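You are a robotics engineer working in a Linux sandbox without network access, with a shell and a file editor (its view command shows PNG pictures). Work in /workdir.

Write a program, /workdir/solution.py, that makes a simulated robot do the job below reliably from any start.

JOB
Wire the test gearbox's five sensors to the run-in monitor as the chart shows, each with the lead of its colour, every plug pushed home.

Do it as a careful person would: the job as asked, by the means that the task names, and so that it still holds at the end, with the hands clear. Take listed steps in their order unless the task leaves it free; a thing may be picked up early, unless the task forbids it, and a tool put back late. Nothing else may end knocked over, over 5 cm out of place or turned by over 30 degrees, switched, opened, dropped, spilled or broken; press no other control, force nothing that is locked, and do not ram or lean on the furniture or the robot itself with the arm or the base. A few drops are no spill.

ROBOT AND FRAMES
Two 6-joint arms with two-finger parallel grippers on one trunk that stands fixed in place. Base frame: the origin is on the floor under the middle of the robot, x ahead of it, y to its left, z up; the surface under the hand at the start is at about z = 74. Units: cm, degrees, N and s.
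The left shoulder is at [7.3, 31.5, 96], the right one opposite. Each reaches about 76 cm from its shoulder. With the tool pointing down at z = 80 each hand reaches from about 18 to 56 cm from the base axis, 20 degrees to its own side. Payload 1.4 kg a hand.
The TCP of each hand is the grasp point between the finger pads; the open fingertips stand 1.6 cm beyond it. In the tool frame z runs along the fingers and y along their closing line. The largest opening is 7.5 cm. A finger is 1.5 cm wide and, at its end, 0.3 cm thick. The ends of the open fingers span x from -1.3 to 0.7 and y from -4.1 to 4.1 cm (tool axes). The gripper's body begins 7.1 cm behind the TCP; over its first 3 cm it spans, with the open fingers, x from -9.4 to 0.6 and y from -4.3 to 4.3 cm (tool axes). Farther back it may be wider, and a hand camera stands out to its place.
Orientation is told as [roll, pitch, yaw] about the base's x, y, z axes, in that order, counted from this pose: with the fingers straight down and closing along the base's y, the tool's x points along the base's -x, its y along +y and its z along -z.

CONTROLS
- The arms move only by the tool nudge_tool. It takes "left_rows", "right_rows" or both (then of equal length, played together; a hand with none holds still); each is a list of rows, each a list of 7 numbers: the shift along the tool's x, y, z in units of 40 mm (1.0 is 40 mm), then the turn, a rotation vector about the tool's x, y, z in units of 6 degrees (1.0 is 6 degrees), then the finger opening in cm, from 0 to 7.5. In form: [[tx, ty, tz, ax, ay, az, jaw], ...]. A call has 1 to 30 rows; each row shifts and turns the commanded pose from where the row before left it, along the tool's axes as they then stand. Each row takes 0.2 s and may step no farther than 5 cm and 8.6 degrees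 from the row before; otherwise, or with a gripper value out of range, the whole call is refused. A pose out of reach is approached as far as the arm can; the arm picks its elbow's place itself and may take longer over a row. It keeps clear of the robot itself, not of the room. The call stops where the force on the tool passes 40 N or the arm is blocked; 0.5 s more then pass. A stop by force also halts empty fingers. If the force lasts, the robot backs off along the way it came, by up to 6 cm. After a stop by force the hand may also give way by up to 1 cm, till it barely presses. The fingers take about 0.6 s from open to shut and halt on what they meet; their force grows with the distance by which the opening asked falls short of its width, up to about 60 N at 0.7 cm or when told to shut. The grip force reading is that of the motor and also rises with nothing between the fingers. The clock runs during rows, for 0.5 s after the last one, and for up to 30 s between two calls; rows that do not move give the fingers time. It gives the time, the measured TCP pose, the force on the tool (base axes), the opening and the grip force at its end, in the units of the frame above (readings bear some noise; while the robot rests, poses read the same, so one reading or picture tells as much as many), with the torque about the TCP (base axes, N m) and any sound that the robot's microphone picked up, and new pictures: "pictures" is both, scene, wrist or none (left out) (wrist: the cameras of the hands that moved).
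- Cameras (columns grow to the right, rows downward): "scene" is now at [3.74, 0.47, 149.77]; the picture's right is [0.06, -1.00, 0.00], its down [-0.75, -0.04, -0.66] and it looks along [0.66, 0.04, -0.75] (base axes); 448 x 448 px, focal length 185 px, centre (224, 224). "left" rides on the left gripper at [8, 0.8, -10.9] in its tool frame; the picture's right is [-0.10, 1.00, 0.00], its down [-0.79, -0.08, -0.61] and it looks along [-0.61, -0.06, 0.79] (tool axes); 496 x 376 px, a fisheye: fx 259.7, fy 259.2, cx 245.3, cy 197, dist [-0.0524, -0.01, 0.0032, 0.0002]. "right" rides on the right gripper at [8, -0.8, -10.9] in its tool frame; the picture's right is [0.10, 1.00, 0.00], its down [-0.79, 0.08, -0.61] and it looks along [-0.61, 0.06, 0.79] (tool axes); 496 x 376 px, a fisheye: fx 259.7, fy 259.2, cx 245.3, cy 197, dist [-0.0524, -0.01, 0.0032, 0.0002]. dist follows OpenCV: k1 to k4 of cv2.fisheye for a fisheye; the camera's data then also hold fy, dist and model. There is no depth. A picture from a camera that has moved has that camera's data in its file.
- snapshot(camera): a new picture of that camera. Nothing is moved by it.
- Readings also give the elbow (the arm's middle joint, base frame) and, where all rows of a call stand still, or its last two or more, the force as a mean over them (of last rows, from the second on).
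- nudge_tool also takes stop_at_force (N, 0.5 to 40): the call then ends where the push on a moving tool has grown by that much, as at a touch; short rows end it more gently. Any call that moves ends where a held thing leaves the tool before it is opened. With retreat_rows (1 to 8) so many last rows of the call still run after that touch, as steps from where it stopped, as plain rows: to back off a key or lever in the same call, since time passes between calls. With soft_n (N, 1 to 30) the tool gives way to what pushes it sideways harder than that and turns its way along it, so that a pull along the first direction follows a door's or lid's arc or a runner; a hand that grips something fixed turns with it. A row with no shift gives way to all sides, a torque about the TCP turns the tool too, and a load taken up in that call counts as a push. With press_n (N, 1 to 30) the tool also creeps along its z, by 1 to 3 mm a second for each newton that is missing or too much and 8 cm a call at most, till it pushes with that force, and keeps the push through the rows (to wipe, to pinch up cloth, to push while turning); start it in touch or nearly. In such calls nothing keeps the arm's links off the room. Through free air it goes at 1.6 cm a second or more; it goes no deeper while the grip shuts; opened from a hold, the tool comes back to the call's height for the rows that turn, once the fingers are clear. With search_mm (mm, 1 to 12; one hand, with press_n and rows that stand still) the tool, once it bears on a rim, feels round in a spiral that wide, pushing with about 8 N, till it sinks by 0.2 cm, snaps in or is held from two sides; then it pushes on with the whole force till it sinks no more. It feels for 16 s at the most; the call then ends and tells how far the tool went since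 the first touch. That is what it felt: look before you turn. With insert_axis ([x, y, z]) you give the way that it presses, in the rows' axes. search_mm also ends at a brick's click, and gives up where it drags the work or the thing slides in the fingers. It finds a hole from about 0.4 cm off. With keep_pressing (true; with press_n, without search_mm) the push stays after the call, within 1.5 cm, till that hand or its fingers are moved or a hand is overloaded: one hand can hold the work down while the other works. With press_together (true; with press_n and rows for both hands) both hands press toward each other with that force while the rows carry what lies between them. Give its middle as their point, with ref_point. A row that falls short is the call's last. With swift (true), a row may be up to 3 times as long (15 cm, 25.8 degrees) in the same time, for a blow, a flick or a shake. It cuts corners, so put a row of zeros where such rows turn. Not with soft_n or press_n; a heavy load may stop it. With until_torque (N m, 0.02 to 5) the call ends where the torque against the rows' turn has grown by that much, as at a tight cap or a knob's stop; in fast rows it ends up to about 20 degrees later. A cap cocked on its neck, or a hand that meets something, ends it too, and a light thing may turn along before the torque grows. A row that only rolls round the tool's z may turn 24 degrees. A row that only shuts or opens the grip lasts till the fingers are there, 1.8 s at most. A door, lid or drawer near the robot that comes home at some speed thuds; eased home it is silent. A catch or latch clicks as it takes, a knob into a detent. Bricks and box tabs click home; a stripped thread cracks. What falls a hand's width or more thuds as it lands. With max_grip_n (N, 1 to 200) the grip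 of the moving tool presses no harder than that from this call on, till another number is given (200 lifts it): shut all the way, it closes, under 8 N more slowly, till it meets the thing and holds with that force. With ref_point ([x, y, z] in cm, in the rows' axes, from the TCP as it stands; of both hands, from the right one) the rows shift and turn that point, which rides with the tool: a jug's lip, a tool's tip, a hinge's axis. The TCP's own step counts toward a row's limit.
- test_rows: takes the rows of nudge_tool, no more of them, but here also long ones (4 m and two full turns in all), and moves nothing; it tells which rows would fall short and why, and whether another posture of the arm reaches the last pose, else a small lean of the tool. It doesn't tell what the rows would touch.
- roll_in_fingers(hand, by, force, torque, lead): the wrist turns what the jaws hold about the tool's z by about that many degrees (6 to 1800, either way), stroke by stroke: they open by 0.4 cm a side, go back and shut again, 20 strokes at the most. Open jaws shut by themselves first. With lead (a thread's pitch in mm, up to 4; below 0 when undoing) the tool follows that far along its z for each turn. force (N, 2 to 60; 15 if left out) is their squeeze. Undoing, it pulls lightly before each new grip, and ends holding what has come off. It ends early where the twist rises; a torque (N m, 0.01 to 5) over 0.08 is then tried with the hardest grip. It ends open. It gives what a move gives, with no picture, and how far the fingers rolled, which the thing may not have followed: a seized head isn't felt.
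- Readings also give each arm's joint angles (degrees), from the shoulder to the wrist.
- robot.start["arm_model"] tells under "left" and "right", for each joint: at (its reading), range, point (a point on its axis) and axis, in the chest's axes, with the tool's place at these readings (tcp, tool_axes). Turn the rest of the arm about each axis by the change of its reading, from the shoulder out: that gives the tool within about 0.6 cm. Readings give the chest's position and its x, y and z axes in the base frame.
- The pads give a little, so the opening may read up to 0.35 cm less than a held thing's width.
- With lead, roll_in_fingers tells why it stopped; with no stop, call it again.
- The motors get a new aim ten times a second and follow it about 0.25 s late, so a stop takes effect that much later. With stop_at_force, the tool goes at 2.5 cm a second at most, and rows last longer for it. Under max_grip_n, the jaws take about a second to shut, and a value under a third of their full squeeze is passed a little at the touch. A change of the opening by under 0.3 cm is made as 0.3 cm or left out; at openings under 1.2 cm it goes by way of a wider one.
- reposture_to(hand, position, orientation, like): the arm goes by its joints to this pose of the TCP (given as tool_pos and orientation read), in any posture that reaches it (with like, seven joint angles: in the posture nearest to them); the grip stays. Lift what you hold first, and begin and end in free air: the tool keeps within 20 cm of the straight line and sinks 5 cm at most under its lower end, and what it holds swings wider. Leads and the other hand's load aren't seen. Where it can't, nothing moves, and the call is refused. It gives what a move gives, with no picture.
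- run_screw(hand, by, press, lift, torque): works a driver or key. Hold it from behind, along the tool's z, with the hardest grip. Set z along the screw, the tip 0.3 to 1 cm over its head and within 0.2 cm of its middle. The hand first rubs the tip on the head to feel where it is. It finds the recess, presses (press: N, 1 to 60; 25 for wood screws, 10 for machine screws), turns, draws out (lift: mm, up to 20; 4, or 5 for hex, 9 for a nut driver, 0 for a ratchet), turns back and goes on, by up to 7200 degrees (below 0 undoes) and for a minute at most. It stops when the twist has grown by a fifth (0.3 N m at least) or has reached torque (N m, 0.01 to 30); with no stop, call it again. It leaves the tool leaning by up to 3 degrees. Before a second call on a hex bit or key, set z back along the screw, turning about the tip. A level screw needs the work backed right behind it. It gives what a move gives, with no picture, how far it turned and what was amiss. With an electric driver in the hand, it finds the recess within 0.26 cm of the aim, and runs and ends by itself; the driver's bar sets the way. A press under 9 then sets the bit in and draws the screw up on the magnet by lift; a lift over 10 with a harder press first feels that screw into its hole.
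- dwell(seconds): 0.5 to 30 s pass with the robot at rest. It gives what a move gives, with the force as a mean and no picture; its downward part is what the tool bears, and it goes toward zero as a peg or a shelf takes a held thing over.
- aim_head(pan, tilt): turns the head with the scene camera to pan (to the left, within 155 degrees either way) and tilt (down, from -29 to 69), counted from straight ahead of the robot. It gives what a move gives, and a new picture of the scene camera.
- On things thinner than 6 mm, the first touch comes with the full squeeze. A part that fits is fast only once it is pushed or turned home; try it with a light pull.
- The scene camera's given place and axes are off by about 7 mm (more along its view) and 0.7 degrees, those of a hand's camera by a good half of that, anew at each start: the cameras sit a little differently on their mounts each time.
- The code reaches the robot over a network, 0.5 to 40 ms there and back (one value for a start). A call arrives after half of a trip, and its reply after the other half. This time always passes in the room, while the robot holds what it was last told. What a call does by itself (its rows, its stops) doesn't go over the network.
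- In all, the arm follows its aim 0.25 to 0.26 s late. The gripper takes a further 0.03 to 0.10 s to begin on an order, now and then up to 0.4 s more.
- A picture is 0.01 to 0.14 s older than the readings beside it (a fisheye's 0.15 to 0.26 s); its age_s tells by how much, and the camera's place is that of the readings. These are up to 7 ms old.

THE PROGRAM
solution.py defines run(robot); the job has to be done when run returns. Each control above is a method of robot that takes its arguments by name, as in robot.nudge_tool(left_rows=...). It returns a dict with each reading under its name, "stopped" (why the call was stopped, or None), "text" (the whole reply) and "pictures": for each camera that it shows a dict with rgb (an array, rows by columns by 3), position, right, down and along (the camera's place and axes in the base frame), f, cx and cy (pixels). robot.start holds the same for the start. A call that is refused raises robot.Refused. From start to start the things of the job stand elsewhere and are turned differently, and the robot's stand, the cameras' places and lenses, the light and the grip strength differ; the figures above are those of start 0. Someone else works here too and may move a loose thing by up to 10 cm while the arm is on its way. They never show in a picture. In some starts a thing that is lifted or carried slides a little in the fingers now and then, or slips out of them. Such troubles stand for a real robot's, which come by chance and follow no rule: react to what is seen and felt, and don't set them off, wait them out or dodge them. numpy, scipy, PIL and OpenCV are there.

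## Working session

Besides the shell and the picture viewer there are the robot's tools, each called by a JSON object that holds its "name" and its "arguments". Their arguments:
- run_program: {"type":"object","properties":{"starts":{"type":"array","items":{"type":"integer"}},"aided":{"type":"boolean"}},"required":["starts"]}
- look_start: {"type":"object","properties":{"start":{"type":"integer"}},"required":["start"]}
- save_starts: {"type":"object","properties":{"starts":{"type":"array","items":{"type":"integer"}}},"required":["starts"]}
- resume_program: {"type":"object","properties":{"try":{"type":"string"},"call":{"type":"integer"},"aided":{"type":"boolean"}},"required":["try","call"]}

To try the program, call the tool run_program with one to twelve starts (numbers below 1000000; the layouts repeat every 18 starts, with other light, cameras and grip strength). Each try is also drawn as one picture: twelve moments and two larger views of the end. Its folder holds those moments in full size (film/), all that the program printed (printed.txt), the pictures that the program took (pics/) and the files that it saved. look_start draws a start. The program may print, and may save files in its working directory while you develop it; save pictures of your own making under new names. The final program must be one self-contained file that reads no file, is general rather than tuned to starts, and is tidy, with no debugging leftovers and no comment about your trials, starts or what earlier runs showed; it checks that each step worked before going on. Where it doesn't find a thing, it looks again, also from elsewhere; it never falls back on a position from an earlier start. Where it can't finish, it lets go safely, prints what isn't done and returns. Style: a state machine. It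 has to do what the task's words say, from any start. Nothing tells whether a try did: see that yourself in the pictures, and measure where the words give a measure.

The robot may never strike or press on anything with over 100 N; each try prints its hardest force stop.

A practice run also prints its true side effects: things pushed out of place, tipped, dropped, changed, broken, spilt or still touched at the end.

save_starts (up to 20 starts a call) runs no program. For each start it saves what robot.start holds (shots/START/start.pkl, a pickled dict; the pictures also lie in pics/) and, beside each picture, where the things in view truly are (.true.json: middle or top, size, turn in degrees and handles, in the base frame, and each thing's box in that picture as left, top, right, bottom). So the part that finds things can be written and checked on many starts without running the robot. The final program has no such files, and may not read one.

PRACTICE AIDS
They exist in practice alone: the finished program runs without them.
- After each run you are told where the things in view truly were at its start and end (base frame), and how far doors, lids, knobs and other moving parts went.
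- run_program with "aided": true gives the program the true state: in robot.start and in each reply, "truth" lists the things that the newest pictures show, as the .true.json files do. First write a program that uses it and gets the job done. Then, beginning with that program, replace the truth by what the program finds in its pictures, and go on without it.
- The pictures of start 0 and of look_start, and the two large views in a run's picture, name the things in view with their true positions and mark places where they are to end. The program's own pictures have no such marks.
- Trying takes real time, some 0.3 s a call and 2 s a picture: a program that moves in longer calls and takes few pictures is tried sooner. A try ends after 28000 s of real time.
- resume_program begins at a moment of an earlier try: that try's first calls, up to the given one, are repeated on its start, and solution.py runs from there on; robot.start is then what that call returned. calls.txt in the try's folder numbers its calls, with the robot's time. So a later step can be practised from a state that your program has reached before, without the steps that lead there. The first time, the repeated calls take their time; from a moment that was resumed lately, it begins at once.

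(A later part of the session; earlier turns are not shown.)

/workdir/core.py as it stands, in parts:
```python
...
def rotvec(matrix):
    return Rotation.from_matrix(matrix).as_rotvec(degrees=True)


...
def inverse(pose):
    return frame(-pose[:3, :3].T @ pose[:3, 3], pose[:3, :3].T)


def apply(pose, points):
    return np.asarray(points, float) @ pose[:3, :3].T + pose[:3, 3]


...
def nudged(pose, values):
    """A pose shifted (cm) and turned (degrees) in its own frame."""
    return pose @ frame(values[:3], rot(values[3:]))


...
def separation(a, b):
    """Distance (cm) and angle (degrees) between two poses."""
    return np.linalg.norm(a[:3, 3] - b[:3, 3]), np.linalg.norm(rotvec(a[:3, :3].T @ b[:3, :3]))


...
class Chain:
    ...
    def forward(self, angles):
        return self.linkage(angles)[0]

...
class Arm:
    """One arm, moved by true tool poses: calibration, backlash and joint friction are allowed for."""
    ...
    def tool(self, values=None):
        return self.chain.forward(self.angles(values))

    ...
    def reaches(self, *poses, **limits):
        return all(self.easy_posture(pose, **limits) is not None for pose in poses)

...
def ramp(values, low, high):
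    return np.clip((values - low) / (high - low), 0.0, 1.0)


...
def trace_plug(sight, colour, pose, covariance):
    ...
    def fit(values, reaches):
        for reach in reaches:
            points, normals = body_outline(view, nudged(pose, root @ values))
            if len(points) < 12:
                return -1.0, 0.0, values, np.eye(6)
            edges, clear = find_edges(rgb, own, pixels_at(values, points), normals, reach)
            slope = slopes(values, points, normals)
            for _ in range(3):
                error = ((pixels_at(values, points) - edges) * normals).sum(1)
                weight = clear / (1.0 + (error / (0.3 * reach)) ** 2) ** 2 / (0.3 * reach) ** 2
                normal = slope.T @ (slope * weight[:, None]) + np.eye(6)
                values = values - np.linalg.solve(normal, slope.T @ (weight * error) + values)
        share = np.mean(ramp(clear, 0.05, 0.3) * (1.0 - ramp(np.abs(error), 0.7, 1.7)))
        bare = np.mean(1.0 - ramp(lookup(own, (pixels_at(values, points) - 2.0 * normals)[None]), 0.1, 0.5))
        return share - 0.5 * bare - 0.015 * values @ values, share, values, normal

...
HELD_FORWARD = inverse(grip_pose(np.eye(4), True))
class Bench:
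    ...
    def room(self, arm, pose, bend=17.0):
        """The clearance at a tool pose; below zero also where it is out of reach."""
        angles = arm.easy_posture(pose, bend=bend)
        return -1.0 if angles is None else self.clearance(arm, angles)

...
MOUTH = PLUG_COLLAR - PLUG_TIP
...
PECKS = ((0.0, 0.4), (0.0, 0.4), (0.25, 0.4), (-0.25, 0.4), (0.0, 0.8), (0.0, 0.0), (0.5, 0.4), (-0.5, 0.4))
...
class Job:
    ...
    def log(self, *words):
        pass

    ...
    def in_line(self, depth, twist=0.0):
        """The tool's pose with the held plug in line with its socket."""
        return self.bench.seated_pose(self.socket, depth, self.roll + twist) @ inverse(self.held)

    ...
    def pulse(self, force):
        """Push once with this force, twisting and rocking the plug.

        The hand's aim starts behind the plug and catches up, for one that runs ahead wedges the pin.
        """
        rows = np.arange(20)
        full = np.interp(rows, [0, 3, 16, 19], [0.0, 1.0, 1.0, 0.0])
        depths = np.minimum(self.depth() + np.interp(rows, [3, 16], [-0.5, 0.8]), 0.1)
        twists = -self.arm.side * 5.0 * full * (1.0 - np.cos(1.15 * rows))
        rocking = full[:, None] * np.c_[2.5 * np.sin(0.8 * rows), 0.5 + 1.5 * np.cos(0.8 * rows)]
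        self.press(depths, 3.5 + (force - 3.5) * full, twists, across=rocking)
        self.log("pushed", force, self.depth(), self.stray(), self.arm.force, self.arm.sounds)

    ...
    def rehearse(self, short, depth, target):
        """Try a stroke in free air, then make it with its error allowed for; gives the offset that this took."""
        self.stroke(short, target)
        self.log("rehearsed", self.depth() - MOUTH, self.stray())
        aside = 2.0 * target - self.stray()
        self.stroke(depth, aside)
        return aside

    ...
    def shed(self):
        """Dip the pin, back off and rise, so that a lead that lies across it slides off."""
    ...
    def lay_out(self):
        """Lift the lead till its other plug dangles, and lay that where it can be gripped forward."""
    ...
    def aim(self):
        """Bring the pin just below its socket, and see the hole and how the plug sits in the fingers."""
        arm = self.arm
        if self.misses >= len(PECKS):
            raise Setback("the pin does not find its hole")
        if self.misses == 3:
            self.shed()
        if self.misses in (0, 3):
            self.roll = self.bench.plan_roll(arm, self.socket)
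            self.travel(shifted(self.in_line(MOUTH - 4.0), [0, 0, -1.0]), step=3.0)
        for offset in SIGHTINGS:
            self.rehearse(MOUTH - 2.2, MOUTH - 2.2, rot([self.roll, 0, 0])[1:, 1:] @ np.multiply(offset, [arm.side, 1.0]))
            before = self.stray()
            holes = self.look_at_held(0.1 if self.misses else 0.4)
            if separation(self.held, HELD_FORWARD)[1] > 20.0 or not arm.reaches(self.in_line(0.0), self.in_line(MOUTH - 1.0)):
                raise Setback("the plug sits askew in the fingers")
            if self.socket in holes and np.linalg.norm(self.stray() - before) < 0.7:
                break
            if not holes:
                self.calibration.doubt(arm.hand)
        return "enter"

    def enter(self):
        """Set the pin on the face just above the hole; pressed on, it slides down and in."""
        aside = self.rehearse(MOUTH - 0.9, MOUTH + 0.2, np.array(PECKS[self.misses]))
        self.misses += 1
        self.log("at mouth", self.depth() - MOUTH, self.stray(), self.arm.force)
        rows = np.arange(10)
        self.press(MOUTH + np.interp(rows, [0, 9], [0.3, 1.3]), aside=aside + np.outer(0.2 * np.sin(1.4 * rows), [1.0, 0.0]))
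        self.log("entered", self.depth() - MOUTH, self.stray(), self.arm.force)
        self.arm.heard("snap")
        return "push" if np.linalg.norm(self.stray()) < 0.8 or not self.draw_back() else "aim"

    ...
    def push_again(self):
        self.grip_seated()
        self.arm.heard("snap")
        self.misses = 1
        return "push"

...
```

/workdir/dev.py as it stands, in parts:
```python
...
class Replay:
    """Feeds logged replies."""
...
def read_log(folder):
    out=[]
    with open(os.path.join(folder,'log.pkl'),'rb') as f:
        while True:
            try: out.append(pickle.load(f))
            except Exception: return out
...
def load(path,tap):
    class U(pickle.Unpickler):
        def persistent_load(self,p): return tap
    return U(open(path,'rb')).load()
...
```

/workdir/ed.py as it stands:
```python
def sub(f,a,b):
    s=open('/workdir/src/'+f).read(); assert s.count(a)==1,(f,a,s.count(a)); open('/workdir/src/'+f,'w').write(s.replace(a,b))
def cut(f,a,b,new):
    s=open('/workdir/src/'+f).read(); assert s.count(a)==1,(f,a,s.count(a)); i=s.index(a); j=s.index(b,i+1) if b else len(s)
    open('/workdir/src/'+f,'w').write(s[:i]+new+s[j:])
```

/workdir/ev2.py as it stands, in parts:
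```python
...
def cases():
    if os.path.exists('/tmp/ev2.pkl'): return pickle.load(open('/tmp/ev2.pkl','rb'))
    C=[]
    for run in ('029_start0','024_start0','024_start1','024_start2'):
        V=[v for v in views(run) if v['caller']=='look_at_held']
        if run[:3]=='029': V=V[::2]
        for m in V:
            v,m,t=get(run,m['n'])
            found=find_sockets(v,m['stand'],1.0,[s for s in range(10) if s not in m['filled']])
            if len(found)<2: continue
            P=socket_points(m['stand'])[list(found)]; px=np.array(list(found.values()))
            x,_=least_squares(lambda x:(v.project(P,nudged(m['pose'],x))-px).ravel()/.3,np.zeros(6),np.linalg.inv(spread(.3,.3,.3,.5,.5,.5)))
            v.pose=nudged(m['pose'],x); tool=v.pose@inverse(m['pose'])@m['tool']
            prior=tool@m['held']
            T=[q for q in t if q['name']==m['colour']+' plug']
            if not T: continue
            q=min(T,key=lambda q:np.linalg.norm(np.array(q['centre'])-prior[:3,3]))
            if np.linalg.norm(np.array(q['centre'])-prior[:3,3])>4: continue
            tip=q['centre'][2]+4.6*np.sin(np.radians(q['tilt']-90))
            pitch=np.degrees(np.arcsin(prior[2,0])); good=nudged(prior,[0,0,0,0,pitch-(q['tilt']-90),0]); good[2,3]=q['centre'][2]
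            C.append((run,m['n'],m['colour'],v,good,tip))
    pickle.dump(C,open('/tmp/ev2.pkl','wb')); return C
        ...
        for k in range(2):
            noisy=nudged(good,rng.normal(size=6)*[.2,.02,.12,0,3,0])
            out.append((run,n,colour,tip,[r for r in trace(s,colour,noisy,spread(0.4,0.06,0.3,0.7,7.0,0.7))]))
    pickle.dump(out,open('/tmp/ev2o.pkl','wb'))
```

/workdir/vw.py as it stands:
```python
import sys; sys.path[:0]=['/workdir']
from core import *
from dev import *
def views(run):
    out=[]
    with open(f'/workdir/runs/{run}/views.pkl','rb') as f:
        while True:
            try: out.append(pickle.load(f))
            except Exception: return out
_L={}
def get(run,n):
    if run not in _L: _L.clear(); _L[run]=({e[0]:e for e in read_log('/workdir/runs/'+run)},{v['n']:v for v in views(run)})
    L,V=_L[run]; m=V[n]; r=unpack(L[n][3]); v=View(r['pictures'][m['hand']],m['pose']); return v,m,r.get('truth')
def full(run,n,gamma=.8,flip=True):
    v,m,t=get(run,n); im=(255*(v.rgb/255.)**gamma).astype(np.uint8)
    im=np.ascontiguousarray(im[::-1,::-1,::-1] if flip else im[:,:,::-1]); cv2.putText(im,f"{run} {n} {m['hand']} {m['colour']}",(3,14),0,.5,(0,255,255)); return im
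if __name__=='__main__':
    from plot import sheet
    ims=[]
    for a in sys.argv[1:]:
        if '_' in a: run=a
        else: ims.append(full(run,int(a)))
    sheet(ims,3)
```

```bash
cd /workdir && sed -i "s#/tmp/ev2.pkl#/tmp/ev2b.pkl#g; s#for run in ('029_start0','024_start0','024_start1','024_start2')#for run in ('031_start0','031_start4','031_start6','031_start10','032_start0','033_start0','034_start0','036_start6','037_start10','024_start1','024_start2','024_start3')#; s#+4.6\*np.sin(np.radians(q\['tilt'\]-90))#+3.0*np.sin(np.radians(q['tilt']-90))#; s#good\[2,3\]=q\['centre'\]\[2\]#good[2,3]=q['centre'][2]-1.6*np.sin(np.radians(q['tilt']-90))#; s#\*\[.2,.02,.12,0,3,0\]#*([.1,.02,.05,0,1.5,0],[.25,.02,.15,0,6,0])[k]#; s#out.append((run,n,colour,tip,#out.append((run,n,colour,(tip,k,noisy),#" ev2.py && time python ev2.py && cat > ev3.py <<'E'
import sys; sys.path[:0]=['/workdir']
from core import *
import pickle
O=pickle.load(open('/tmp/ev2o.pkl','rb'))
def ev(name,score,n=8,show=False):
    E=[[],[]]
    for run,k,colour,(tip,kind,noisy),R in O:
        R=[r for r in R[:n] if r]
        for r in R: r['d']=abs(rotvec((inverse(noisy)@r['pose'])[:3,:3])[1])
        r=max(R,key=score); e=apply(r['pose'],[4.6,0,0])[2]-tip; E[kind].append(e)
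        if show and abs(e)>.3: print(run,k,kind,colour,round(e,2),round(r['good'].mean(),2),np.round([apply(q['pose'],[4.6,0,0])[2]-tip for q in R],2))
    print(name,*['| %d mean %.3f med %.3f std %.3f n>.3 %d n>.5 %d'%(len(e),e.mean(),np.median(abs(e)),e.std(),(abs(e)>.3).sum(),(abs(e)>.5).sum()) for e in map(np.array,E)])
def sc(w,p=0.015,q=0,d=0):
    def f(r):
        bare=np.mean(1-ramp(r['ins'][d],.1,.5))
        return r['good'].mean()-w*bare-p*r['prior']-q*np.log(1+(r['d']/2.5)**2)
    return f
if __name__=='__main__':
  for w in (.5,1,2):
    for q in (0,.02,.04,.08): ev(f'w{w} q{q}',sc(w,.015,q))
  ev('x',sc(1,.015,.04),8,True)
E
python ev3.py | cut -c1-170 | head -70
```

```text
w0.5 q0 | 251 mean 0.034 med 0.069 std 0.193 n>.3 23 n>.5 13 | 251 mean 0.005 med 0.082 std 0.340 n>.3 43 n>.5 28
w0.5 q0.02 | 251 mean 0.029 med 0.067 std 0.175 n>.3 17 n>.5 9 | 251 mean 0.007 med 0.082 std 0.326 n>.3 40 n>.5 24
w0.5 q0.04 | 251 mean 0.024 med 0.067 std 0.160 n>.3 12 n>.5 7 | 251 mean 0.008 med 0.082 std 0.323 n>.3 45 n>.5 26
w0.5 q0.08 | 251 mean 0.028 med 0.066 std 0.136 n>.3 9 n>.5 4 | 251 mean -0.006 med 0.092 std 0.342 n>.3 52 n>.5 32
w1 q0 | 251 mean 0.030 med 0.068 std 0.194 n>.3 22 n>.5 13 | 251 mean 0.002 med 0.082 std 0.338 n>.3 40 n>.5 28
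w1 q0.02 | 251 mean 0.025 med 0.067 std 0.174 n>.3 16 n>.5 9 | 251 mean 0.002 med 0.081 std 0.324 n>.3 38 n>.5 24
w1 q0.04 | 251 mean 0.019 med 0.066 std 0.153 n>.3 9 n>.5 6 | 251 mean 0.004 med 0.081 std 0.320 n>.3 41 n>.5 25
w1 q0.08 | 251 mean 0.022 med 0.065 std 0.145 n>.3 9 n>.5 5 | 251 mean -0.010 med 0.088 std 0.333 n>.3 51 n>.5 31
w2 q0 | 251 mean 0.029 med 0.068 std 0.206 n>.3 19 n>.5 14 | 251 mean -0.001 med 0.081 std 0.336 n>.3 38 n>.5 27
w2 q0.02 | 251 mean 0.026 med 0.067 std 0.181 n>.3 16 n>.5 10 | 251 mean 0.005 med 0.081 std 0.331 n>.3 39 n>.5 27
w2 q0.04 | 251 mean 0.018 med 0.066 std 0.153 n>.3 9 n>.5 6 | 251 mean -0.003 med 0.081 std 0.313 n>.3 39 n>.5 25
w2 q0.08 | 251 mean 0.021 med 0.064 std 0.145 n>.3 9 n>.5 5 | 251 mean -0.013 med 0.087 std 0.326 n>.3 48 n>.5 30
031_start0 256 1 white 0.66 0.77 [0.81 0.75 0.52 0.87 0.82 0.66 0.54 0.48]
031_start0 266 1 white 1.14 0.78 [1.17 1.14 1.16 1.17 1.17 0.99 1.2  1.11]
031_start0 286 1 white 1.23 0.81 [1.22 1.18 1.22 1.23 1.21 1.01 1.24 1.49]
031_start0 296 1 white 0.98 0.8 [ 0.98  0.95  0.98  0.98  0.98 -0.07  1.05  0.93]
031_start0 633 1 red -0.79 0.67 [ 0.11  0.12  0.12 -0.77  0.11  0.11 -0.79  0.12]
031_start4 128 1 yellow 1.43 0.71 [1.38 1.41 1.41 1.43 1.39 1.41 1.79 1.39]
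031_start4 369 1 red 0.31 0.89 [0.31 0.31 0.31 0.31 0.31 0.31 0.06 0.31]
031_start6 476 1 green 0.34 0.79 [-0.05  0.34  0.34  0.27 -0.04  0.34  0.27  0.27]
031_start10 160 1 yellow 0.38 0.75 [1.02 0.38 1.02 1.02 1.02 0.38 1.   0.97]
031_start10 204 0 yellow -0.56 0.59 [-0.56 -0.38 -0.54 -0.57 -0.38 -0.38 -0.56 -0.38]
032_start0 171 1 yellow -1.1 0.5 [-1.24 -1.23 -1.23 -1.1  -1.23 -1.23 -1.02 -1.17]
032_start0 217 1 yellow -0.51 0.76 [-0.51 -0.49 -0.51 -0.44 -0.51 -0.54 -0.44 -0.51]
032_start0 290 1 yellow -0.51 0.81 [-0.49 -0.49 -0.49 -0.81 -0.49 -0.52 -0.82 -0.51]
033_start0 575 1 blue -0.93 0.55 [-0.95 -0.93 -0.95 -0.65 -0.96 -1.24 -0.92 -0.79]
033_start0 601 1 blue -0.95 0.62 [ 0.1  -1.11  0.11 -0.96 -1.68 -1.09 -0.93 -0.95]
033_start0 679 1 blue -0.31 0.73 [-0.19 -0.98 -0.19 -0.2  -0.21 -0.81 -0.31 -1.  ]
033_start0 710 1 blue -0.59 0.81 [-0.41 -0.15 -0.41 -0.41 -0.41 -0.16 -0.41 -0.59]
033_start0 747 1 blue -0.4 0.7 [-0.29 -0.28 -0.29 -0.4  -0.28 -0.29 -0.77 -0.8 ]
033_start0 774 1 blue -0.55 0.49 [-0.9  -0.9  -0.9  -0.89 -0.9  -0.9  -0.55 -0.9 ]
033_start0 778 1 blue -0.43 0.52 [-0.45 -0.44 -0.42 -0.43 -0.45 -0.47 -0.53 -0.43]
033_start0 782 1 blue -0.38 0.52 [-0.33 -0.33 -0.33 -0.33 -0.2  -0.33 -0.42 -0.38]
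034_start0 222 0 yellow 0.35 0.7 [0.08 0.08 0.08 0.35 0.06 0.08 0.35 0.35]
034_start0 222 1 yellow 0.33 0.69 [0.33 0.06 0.33 0.33 0.33 0.06 0.33 0.36]
034_start0 235 1 yellow 0.38 0.72 [0.38 0.38 0.38 0.38 0.38 0.38 0.38 0.38]
034_start0 244 1 yellow 0.33 0.74 [0.33 0.6  0.33 0.29 0.33 0.6  0.06 0.33]
034_start0 253 1 yellow 0.31 0.73 [0.4  0.41 0.31 0.09 0.42 0.42 0.09 0.33]
036_start6 178 1 yellow -1.13 0.66 [-1.13 -0.69 -1.13 -1.13 -1.13 -0.69 -0.68 -1.12]
036_start6 187 1 yellow 0.83 0.76 [0.63 0.83 0.63 0.52 0.66 0.14 0.92 0.59]
036_start6 237 1 yellow -1.0 0.56 [-1.01 -0.97 -1.   -1.54 -1.01 -0.84 -1.19 -1.05]
036_start6 256 1 yellow -1.54 0.76 [-1.05 -0.99 -1.04 -1.55 -1.05 -0.84 -1.54 -1.02]
036_start6 269 0 yellow 0.47 0.69 [ 0.47 -0.25  0.47  0.47  0.79 -0.25  0.46  0.46]
036_start6 269 1 yellow 0.47 0.68 [ 0.79 -0.25  0.79  0.47  0.79 -0.25  0.47  0.51]
036_start6 322 0 yellow 0.5 0.77 [ 0.49  1.01  0.49  0.5   0.49 -0.01  0.5   0.1 ]
036_start6 322 1 yellow 0.49 0.77 [ 0.94 -0.05 -0.07  0.49  0.92 -0.04  0.49 -0.11]
036_start6 335 1 yellow -0.9 0.69 [-0.68 -0.32 -0.72 -0.9  -0.66 -0.29 -0.9  -0.66]
036_start6 343 1 yellow -1.11 0.67 [-0.98 -0.7  -0.97 -1.12 -0.97 -0.34 -1.11 -1.  ]
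036_start6 376 1 yellow 0.38 0.57 [0.62 0.83 0.38 0.26 0.83 0.84 0.97 0.62]
037_start10 484 1 blue 0.38 0.72 [ 0.38 -0.06  0.38  0.38  0.38 -0.06  0.38  0.38]
024_start1 223 0 yellow -0.71 0.56 [-0.71 -0.45 -0.71 -0.71 -0.71 -0.39 -0.05 -0.06]
024_start1 223 1 yellow -0.73 0.56 [-0.73 -0.73 -0.73 -0.74 -0.73 -0.73 -0.73 -0.14]
024_start1 233 0 yellow -0.68 0.54 [-0.7  -0.68 -0.71 -0.71 -0.7  -0.54 -0.7  -0.64]
024_start1 233 1 yellow -0.71 0.54 [-0.71 -0.69 -0.71 -0.71 -0.71 -0.51 -0.71 -0.13]
024_start1 237 0 yellow -0.66 0.59 [-0.66  0.21 -0.66 -0.66 -0.66  0.21 -0.66  0.15]
024_start1 237 1 yellow -0.66 0.59 [-0.66 -0.66 -0.66 -0.66 -0.66 -0.61  0.17  0.16]
024_start1 245 0 yellow -0.77 0.56 [-0.77 -0.77 -0.77 -0.77 -0.77 -0.11 -0.77 -0.31]
024_start1 245 1 yellow -0.8 0.56 [-0.8  -0.81 -0.8  -0.8  -0.8  -0.57 -0.8  -0.8 ]
024_start1 249 1 yellow -0.57 0.54 [-0.51 -0.33 -0.56 -0.56 -0.51  0.04 -0.57 -0.52]
024_start1 531 1 white 0.31 0.67 [0.32 0.43 0.31 0.32 0.32 0.49 0.31 0.33]
024_start1 643 0 white -0.85 0.8 [ 0.22  0.21  0.17  0.24  0.22 -0.85  0.78  0.21]
024_start1 643 1 white 0.6 0.7 [ 0.87  0.8   0.85  0.89  0.88 -0.1   0.89  0.6 ]
x | 251 mean 0.019 med 0.066 std 0.153 n>.3 9 n>.5 6 | 251 mean 0.004 med 0.081 std 0.320 n>.3 41 n>.5 25
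real	0m46.263s
user	0m44.934s
sys	0m1.372s
```

```bash
cd /workdir && python - <<'E'
from ed import *
sub('d_plugs.py','''        return share - 0.5 * bare - 0.015 * values @ values, share, values, normal''','''        pivot = np.log1p(((root @ values)[4] / 2.5) ** 2)
        return share - bare - 0.015 * values @ values - 0.04 * pivot, share, values, normal''')
sub('g_job.py','np.interp(rows, [3, 16], [-0.5, 0.8])','np.interp(rows, [3, 16, 19], [-0.5, 0.8, 0.4])')
cut('g_job.py','PECKS =','PUSHES','PECKS = ((0.0, 0.0), (0.0, 0.0), (0.0, 6.0), (0.0, -6.0), (0.3, 0.0), (-0.3, 0.0), (0.0, 11.0), (0.0, -11.0))\n')
sub('g_job.py','''        aside = self.rehearse(MOUTH - 0.9, MOUTH + 0.2, np.array(PECKS[self.misses]))
''','''        beside, dip = PECKS[self.misses]
        self.sighted, self.held = self.held, nudged(self.held, [0, 0, 0, 0, dip, 0])
        aside = self.rehearse(MOUTH - 0.9, MOUTH + 0.2, np.array([beside, 0.4]))
''')
sub('g_job.py','''        if self.misses == 3:
            self.shed()
        if self.misses in (0, 3):
''','''        if self.misses:
            self.held = self.sighted
        if self.misses == 4:
            self.shed()
        if self.misses in (0, 4):
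''')
sub('g_job.py','''        self.misses = 1
''','''        self.misses, self.sighted = 1, self.held
''')
sub('g_job.py','''            if separation(self.held, HELD_FORWARD)[1] > 20.0 or not arm.reaches(self.in_line(0.0), self.in_line(MOUTH - 1.0)):''','''            if min(self.bench.room(arm, self.in_line(depth)) for depth in (0.0, MOUTH - 1.0)) < 0.1:''')
E
./build.sh; cat > sn1.py <<'E'
import sys; sys.path[:0]=['/workdir','/workdir/exp']
import importlib.util
sp=importlib.util.spec_from_file_location('core','final_solution.py'); core=importlib.util.module_from_spec(sp); sys.modules['core']=core; sp.loader.exec_module(core)
from core import *
import glob
from dev import *
for run in sys.argv[1:]:
  L={e[0]:e for e in read_log(f'runs/{run}')}
  for ck in sorted(glob.glob(f'runs/{run}/ck/*_lay_out.pkl')):
    r=Replay.__new__(Replay); r.log=L; r.n=int(os.path.basename(ck)[:4]); r.truth=None
    job=load(ck,r); fol=Arm.follow; o=[]
    def spy(self,path,jaw=None,loads=None):
        try: fol(self,path,jaw,loads)
        except Setback: o.append('SETBACK'); raise
        finally: o.append('%s a%.0f Fz%.0f'%((self.tool()[:3,3]-self.chain.forward(path[-1])[:3,3]).round(1),separation(self.tool(),self.chain.forward(path[-1]))[1],self.force[2]))
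    Arm.follow=spy
    try: job.lay_out()
    except (EOFError,Setback): pass
    print(run[4:],os.path.basename(ck)[:4],job.colour,job.arm.hand[0],int(job.forward),' | '.join(o[:4]))
    Arm.follow=fol
E
python sn1.py 031_start0 031_start4 031_start6 031_start10
```

```text
start0 0067 yellow r 0 [-0.1 -0.2 -0.4] a0 Fz-3 | [ 0.1  0.1 -0.1] a1 Fz-2 | [ 0.1 -0.1 -0.2] a1 Fz1 | [-0.  -0.  -0.3] a0 Fz1
start0 0091 yellow l 1 [-0.1  0.1  0.4] a1 Fz-1 | [ 0.1 -0.2 -0.1] a0 Fz-3 | [ 0.2 -0.2 -0.5] a1 Fz-5 | [0.1 0.1 0.1] a0 Fz0
start0 0159 white l 0 [ 0.  -0.2  0.3] a1 Fz-2 | [ 0.2 -0.  -0.3] a0 Fz-3 | [ 0.4  0.2 -0.5] a1 Fz-3 | [ 0.1  0.3 -0.1] a1 Fz2
start0 0179 white l 1 [ 0.2 -0.  -0.1] a0 Fz-3 | [ 0.3 -0.4 -0.6] a1 Fz-4 | [ 0.6  0.1 -0.5] a1 Fz-3 | [ 0.1  0.2 -0.1] a0 Fz2
start0 0373 blue r 0 [ 0.2  0.2 -0.1] a0 Fz-3 | [ 0.2  0.  -0.3] a0 Fz-3 | [ 0.5  0.  -0.7] a1 Fz-3 | [ 0.1 -0.  -0.2] a0 Fz2
start0 0519 blue r 0 [ 0.  -0.   0.1] a1 Fz2 | [-0.   0.  -0.4] a1 Fz-3 | [-0.  -0.1 -0.3] a1 Fz-3 | [-0.1  0.2 -0. ] a0 Fz2
start0 0538 blue r 1 [-0.1  0.2 -0.1] a0 Fz-2 | [ 0.2  0.3 -0.7] a1 Fz-4 | [ 0.3 -0.1 -0.3] a1 Fz-3 | [-0.   0.1 -0.1] a0 Fz1
start0 0604 red l 0 [ 0.1 -0.1  0.3] a1 Fz-2 | [-0.1 -0.1  0.1] a0 Fz-2 | [ 0.   0.  -0.2] a0 Fz-2 | [-0.1 -0.2 -0.3] a0 Fz2
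start0 0623 red l 1 [-0.   0.  -0.2] a1 Fz-2 | [ 0.3 -0.3 -0.3] a1 Fz-3 | [ 0.3  0.2 -0.6] a1 Fz-2 | [-0.2  0.3 -0.2] a1 Fz-0
start0 0728 green l 0 [-0.   0.1 -0.2] a0 Fz-2 | [ 0.   0.2 -0.2] a1 Fz-2 | [ 0.1  0.4 -0.6] a1 Fz-5 | [-0.1  0.1 -0.1] a0 Fz1
start0 0746 green l 1 [0.1 0.  0.1] a0 Fz-2 | [ 0.7 -0.4 -0.8] a1 Fz-3 | [ 0.3  0.3 -0.4] a1 Fz-4 | [-0.2  0.2  0.1] a0 Fz1
start4 0065 yellow r 0 [ 0.2  0.  -0.1] a0 Fz-3 | [ 0.1 -0.2 -0.4] a1 Fz-3 | [ 0.1 -0.3 -0. ] a1 Fz1 | [-0.1  0.1 -0.2] a1 Fz1
start4 0086 yellow l 1 [-0.   0.1  0.5] a1 Fz-2 | [ 0.1 -0.2 -0. ] a1 Fz-2 | [ 0.1 -0.3 -0.4] a1 Fz-1 | [-0.1 -0.1 -0.2] a1 Fz1
start4 0158 blue r 0 [0.1 0.  0.4] a0 Fz-2 | [-0.3 -0.1  0. ] a1 Fz-2 | [ 0.4 -0.1 -0.8] a1 Fz-4 | [0.1 0.1 0.2] a0 Fz2
start4 0176 blue r 1 [-0.  -0.1 -0. ] a0 Fz-3 | [ 0.4 -0.1 -0.4] a1 Fz-4 | [ 0.  -0.1  0.1] a0 Fz2 | [ 0.   0.2 -0.6] a1 Fz-2
start4 0266 green l 0 [0.  0.1 0.2] a1 Fz-2 | [-0.2 -0.  -0.3] a0 Fz-2 | [ 0.1  0.1 -0.5] a1 Fz-4 | [ 0.1  0.3 -0. ] a1 Fz2
start4 0284 green l 1 [-0.   0.2 -0.1] a0 Fz-2 | [ 0.2 -0.3 -0.4] a1 Fz-4 | [ 0.3  0.3 -0.6] a1 Fz-3 | [-0.   0.1  0.1] a0 Fz1
start4 0342 red l 0 [-0.1  0.   0.3] a0 Fz-3 | [ 0.4 -0.1 -0.4] a1 Fz-2 | [ 0.  -0.3 -0.2] a0 Fz1 | [ 0.1  0.  -0.2] a0 Fz1
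start4 0360 red l 1 [-0.   0.  -0.2] a0 Fz-2 | [ 0.2 -0.4 -0.6] a1 Fz-4 | [ 0.4  0.4 -0.7] a1 Fz-4 | [ 0.1 -0.   0.1] a0 Fz0
start4 0455 white l 0 [ 0.  -0.1  0.3] a1 Fz-2 | [-0.2  0.1 -0. ] a0 Fz-1 | [ 0.3  0.1 -0.5] a1 Fz-4 | [ 0.1  0.2 -0. ] a0 Fz2
start4 0502 white r 0 [0.1 0.  0.2] a0 Fz-4 | [ 0.1 -0.3  0.1] a1 Fz-2 | [ 0.2 -0.2 -0.6] a1 Fz-4 | [ 0.  -0.3  0.1] a1 Fz0
start4 0521 white r 1 [-0.1 -0.1 -0.1] a0 Fz-2 | [ 0.3  0.1 -0.5] a1 Fz-4 | [ 0.4 -0.2 -0.6] a1 Fz-4 | [0.  0.1 0. ] a0 Fz2
start4 0681 white r 0 [-0.3  0.2  0.1] a0 Fz-2 | [-0.2  0.6 -0.5] a2 Fz-3 | [ 0.  -0.2 -0.5] a1 Fz-4 | [-0.   0.   0.1] a0 Fz2
start4 0701 white r 0 [-0.3  0.1  0.2] a0 Fz3 | [ 0.2  0.3 -0.6] a1 Fz-4 | [ 0.  -0.4 -1. ] a2 Fz-3 | [-0.1  0.3  0.1] a0 Fz2
start4 0719 white r 0 [-0.6  0.1 -0.8] a2 Fz-2 | [ 0.   0.2 -0.4] a1 Fz-4 | [-0.1 -0.3 -1.1] a2 Fz-4 | [-0.2  0.   0.2] a0 Fz1
start4 0738 white r 1 [-0.2  0.1  0.3] a1 Fz-2 | [ 0.1  0.2 -0.7] a1 Fz-4 | [ 0.2 -0.2 -0.5] a1 Fz-4 | [ 0.   0.1 -0. ] a0 Fz2
start4 0886 white r 0 [-0.   0.1 -0.1] a0 Fz-3 | [-0.1  0.2 -0.2] a2 Fz-3 | [ 0.3 -0.1 -0.7] a1 Fz-3 | [-0.1 -0.1 -0. ] a0 Fz1
start6 0066 yellow l 0 [0.1 0.4 0.2] a1 Fz-2 | [-0.3  0.3  0.2] a0 Fz-2 | [ 0.1 -0.2 -0.5] a1 Fz-4 | [-0.  0.  0.] a0 Fz2
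start6 0085 yellow l 1 [-0.  -0.1  0.2] a1 Fz-2 | [ 0.1 -0.3 -0.4] a1 Fz-4 | [-0.  -0.2 -0.7] a1 Fz-5 | [ 0.1 -0.1 -0.2] a0 Fz1
start6 0150 white l 0 [0.1 0.  0. ] a0 Fz-2 | [ 0.3 -0.  -0.3] a1 Fz-3 | [ 0.1  0.4 -0.5] a1 Fz-3 | [0.  0.1 0.1] a0 Fz2
start6 0168 white l 1 [-0.   0.  -0.3] a1 Fz-2 | [ 0.2 -0.3 -0.5] a1 Fz-3 | [ 0.3  0.2 -0.8] a1 Fz-4 | [0. 0. 0.] a0 Fz2
start6 0274 red l 0 [-0.   0.1  0.3] a1 Fz-2 | [-0.1 -0.1 -0.1] a1 Fz-2 | [ 0.1  0.2 -0.5] a1 Fz-3 | [-0.2  0.   0.2] a0 Fz1
start6 0293 red l 1 [ 0.  -0.  -0.1] a0 Fz-3 | [ 0.2  0.  -0.6] a1 Fz-3 | [ 0.3  0.5 -0.6] a1 Fz-2 | [ 0.2 -0.2  0.1] a0 Fz3
start6 0357 green l 0 [-0.  -0.1 -0.1] a0 Fz-3 | [-0.1  0.3 -0.4] a1 Fz-2 | [ 0.1  0.2 -0.8] a1 Fz-4 | [ 0.   0.2 -0. ] a1 Fz2
start6 0376 green l 1 [-0.2  0.1  0.1] a1 Fz-2 | [-0.2 -0.4 -0.5] a1 Fz-4 | [ 0.2  0.4 -0.6] a1 Fz-3 | [-0.   0.  -0.1] a0 Fz2
start6 0467 green r 1 [ 0.1 -0.1  0.4] a1 Fz-1 | [-0.3  0.4 -0.5] a2 Fz-4 | [ 0.3 -0.3 -0.7] a1 Fz-3 | [-0.1  0.4 -0.1] a1 Fz1
start6 0531 green l 1 [ 0.  -0.1  0.1] a0 Fz-2 | [ 0.  -0.  -0.5] a1 Fz-3 | [-0.   0.1 -0.3] a1 Fz-4 | [0.1 0.1 0. ] a0 Fz3
start6 0613 blue r 0 [-0.1  0.1  0.5] a1 Fz-2 | [-0.2 -0.2  0. ] a1 Fz-1 | [ 0.1 -0.4 -0.7] a1 Fz-3 | [-0.1  0.1  0. ] a0 Fz2
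start6 0632 blue r 1 [ 0.  -0.1 -0.2] a0 Fz-2 | [ 0.4  0.6 -1.1] a2 Fz-4 | [ 0.3 -0.1 -0.5] a1 Fz-2 | [ 0.1  0.2 -0.3] a0 Fz1
start10 0065 yellow r 0 [-0.   0.1 -0.7] a1 Fz-2 | [ 0.2 -0.2 -0.4] a0 Fz-4 | [-0.  -0.2 -0.3] a0 Fz2 | [-0.1 -0.1 -0.4] a1 Fz1
start10 0087 yellow l 1 [-0.  -0.1  0.6] a1 Fz-2 | [ 0.4 -0.  -0.4] a1 Fz-3 | [-0.2  0.1  0.5] a1 Fz0 | [ 0.1 -0.2  0.1] a0 Fz1
start10 0151 yellow l 1 [ 0.1  0.  -0.2] a0 Fz-3 | [ 0.2 -0.2 -0.7] a1 Fz-4 | [ 0.1 -0.2 -0.7] a1 Fz-5 | [ 0.1 -0.   0.1] a0 Fz2
start10 0249 red l 0 [-0.  -0.2  0.3] a1 Fz-2 | [-0.1  0.1 -0.3] a1 Fz-2 | [ 0.3 -0.2 -0.7] a1 Fz-6 | [ 0.2 -0.1 -0.1] a0 Fz1
start10 0269 red r 1 [-0.1  0.  -0.3] a0 Fz-3 | [ 0.3  0.1 -0.6] a1 Fz-5 | [-0.1  0.1 -0.1] a0 Fz3 | [-0.1  0.2 -0.3] a1 Fz-4
start10 0354 green l 0 [-0.1 -0.1  0.4] a1 Fz-1 | [ 0.4  0.  -2.5] a5 Fz-6 | SETBACK | [ 0.9  0.3 -3.8] a7 Fz-7
start10 0416 blue r 1 [-0.1  0.   0.4] a0 Fz2 | [ 0.3  0.1 -0.5] a1 Fz-4 | [ 0.   0.  -0.5] a1 Fz-0 | [-0.  -0.  -0.4] a1 Fz-3
start10 0504 white l 0 [-0.   0.   0.3] a1 Fz-2 | [-0.3  0.1  0. ] a2 Fz-3 | [ 0.1  0.1 -0.6] a1 Fz-5 | [0.  0.1 0.1] a0 Fz2
start10 0522 white l 1 [0.  0.4 0.1] a1 Fz-2 | [ 0.2 -0.3 -0.7] a1 Fz-3 | [ 0.2  0.3 -0.6] a1 Fz-6 | [ 0.  0. -0.] a0 Fz1
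```

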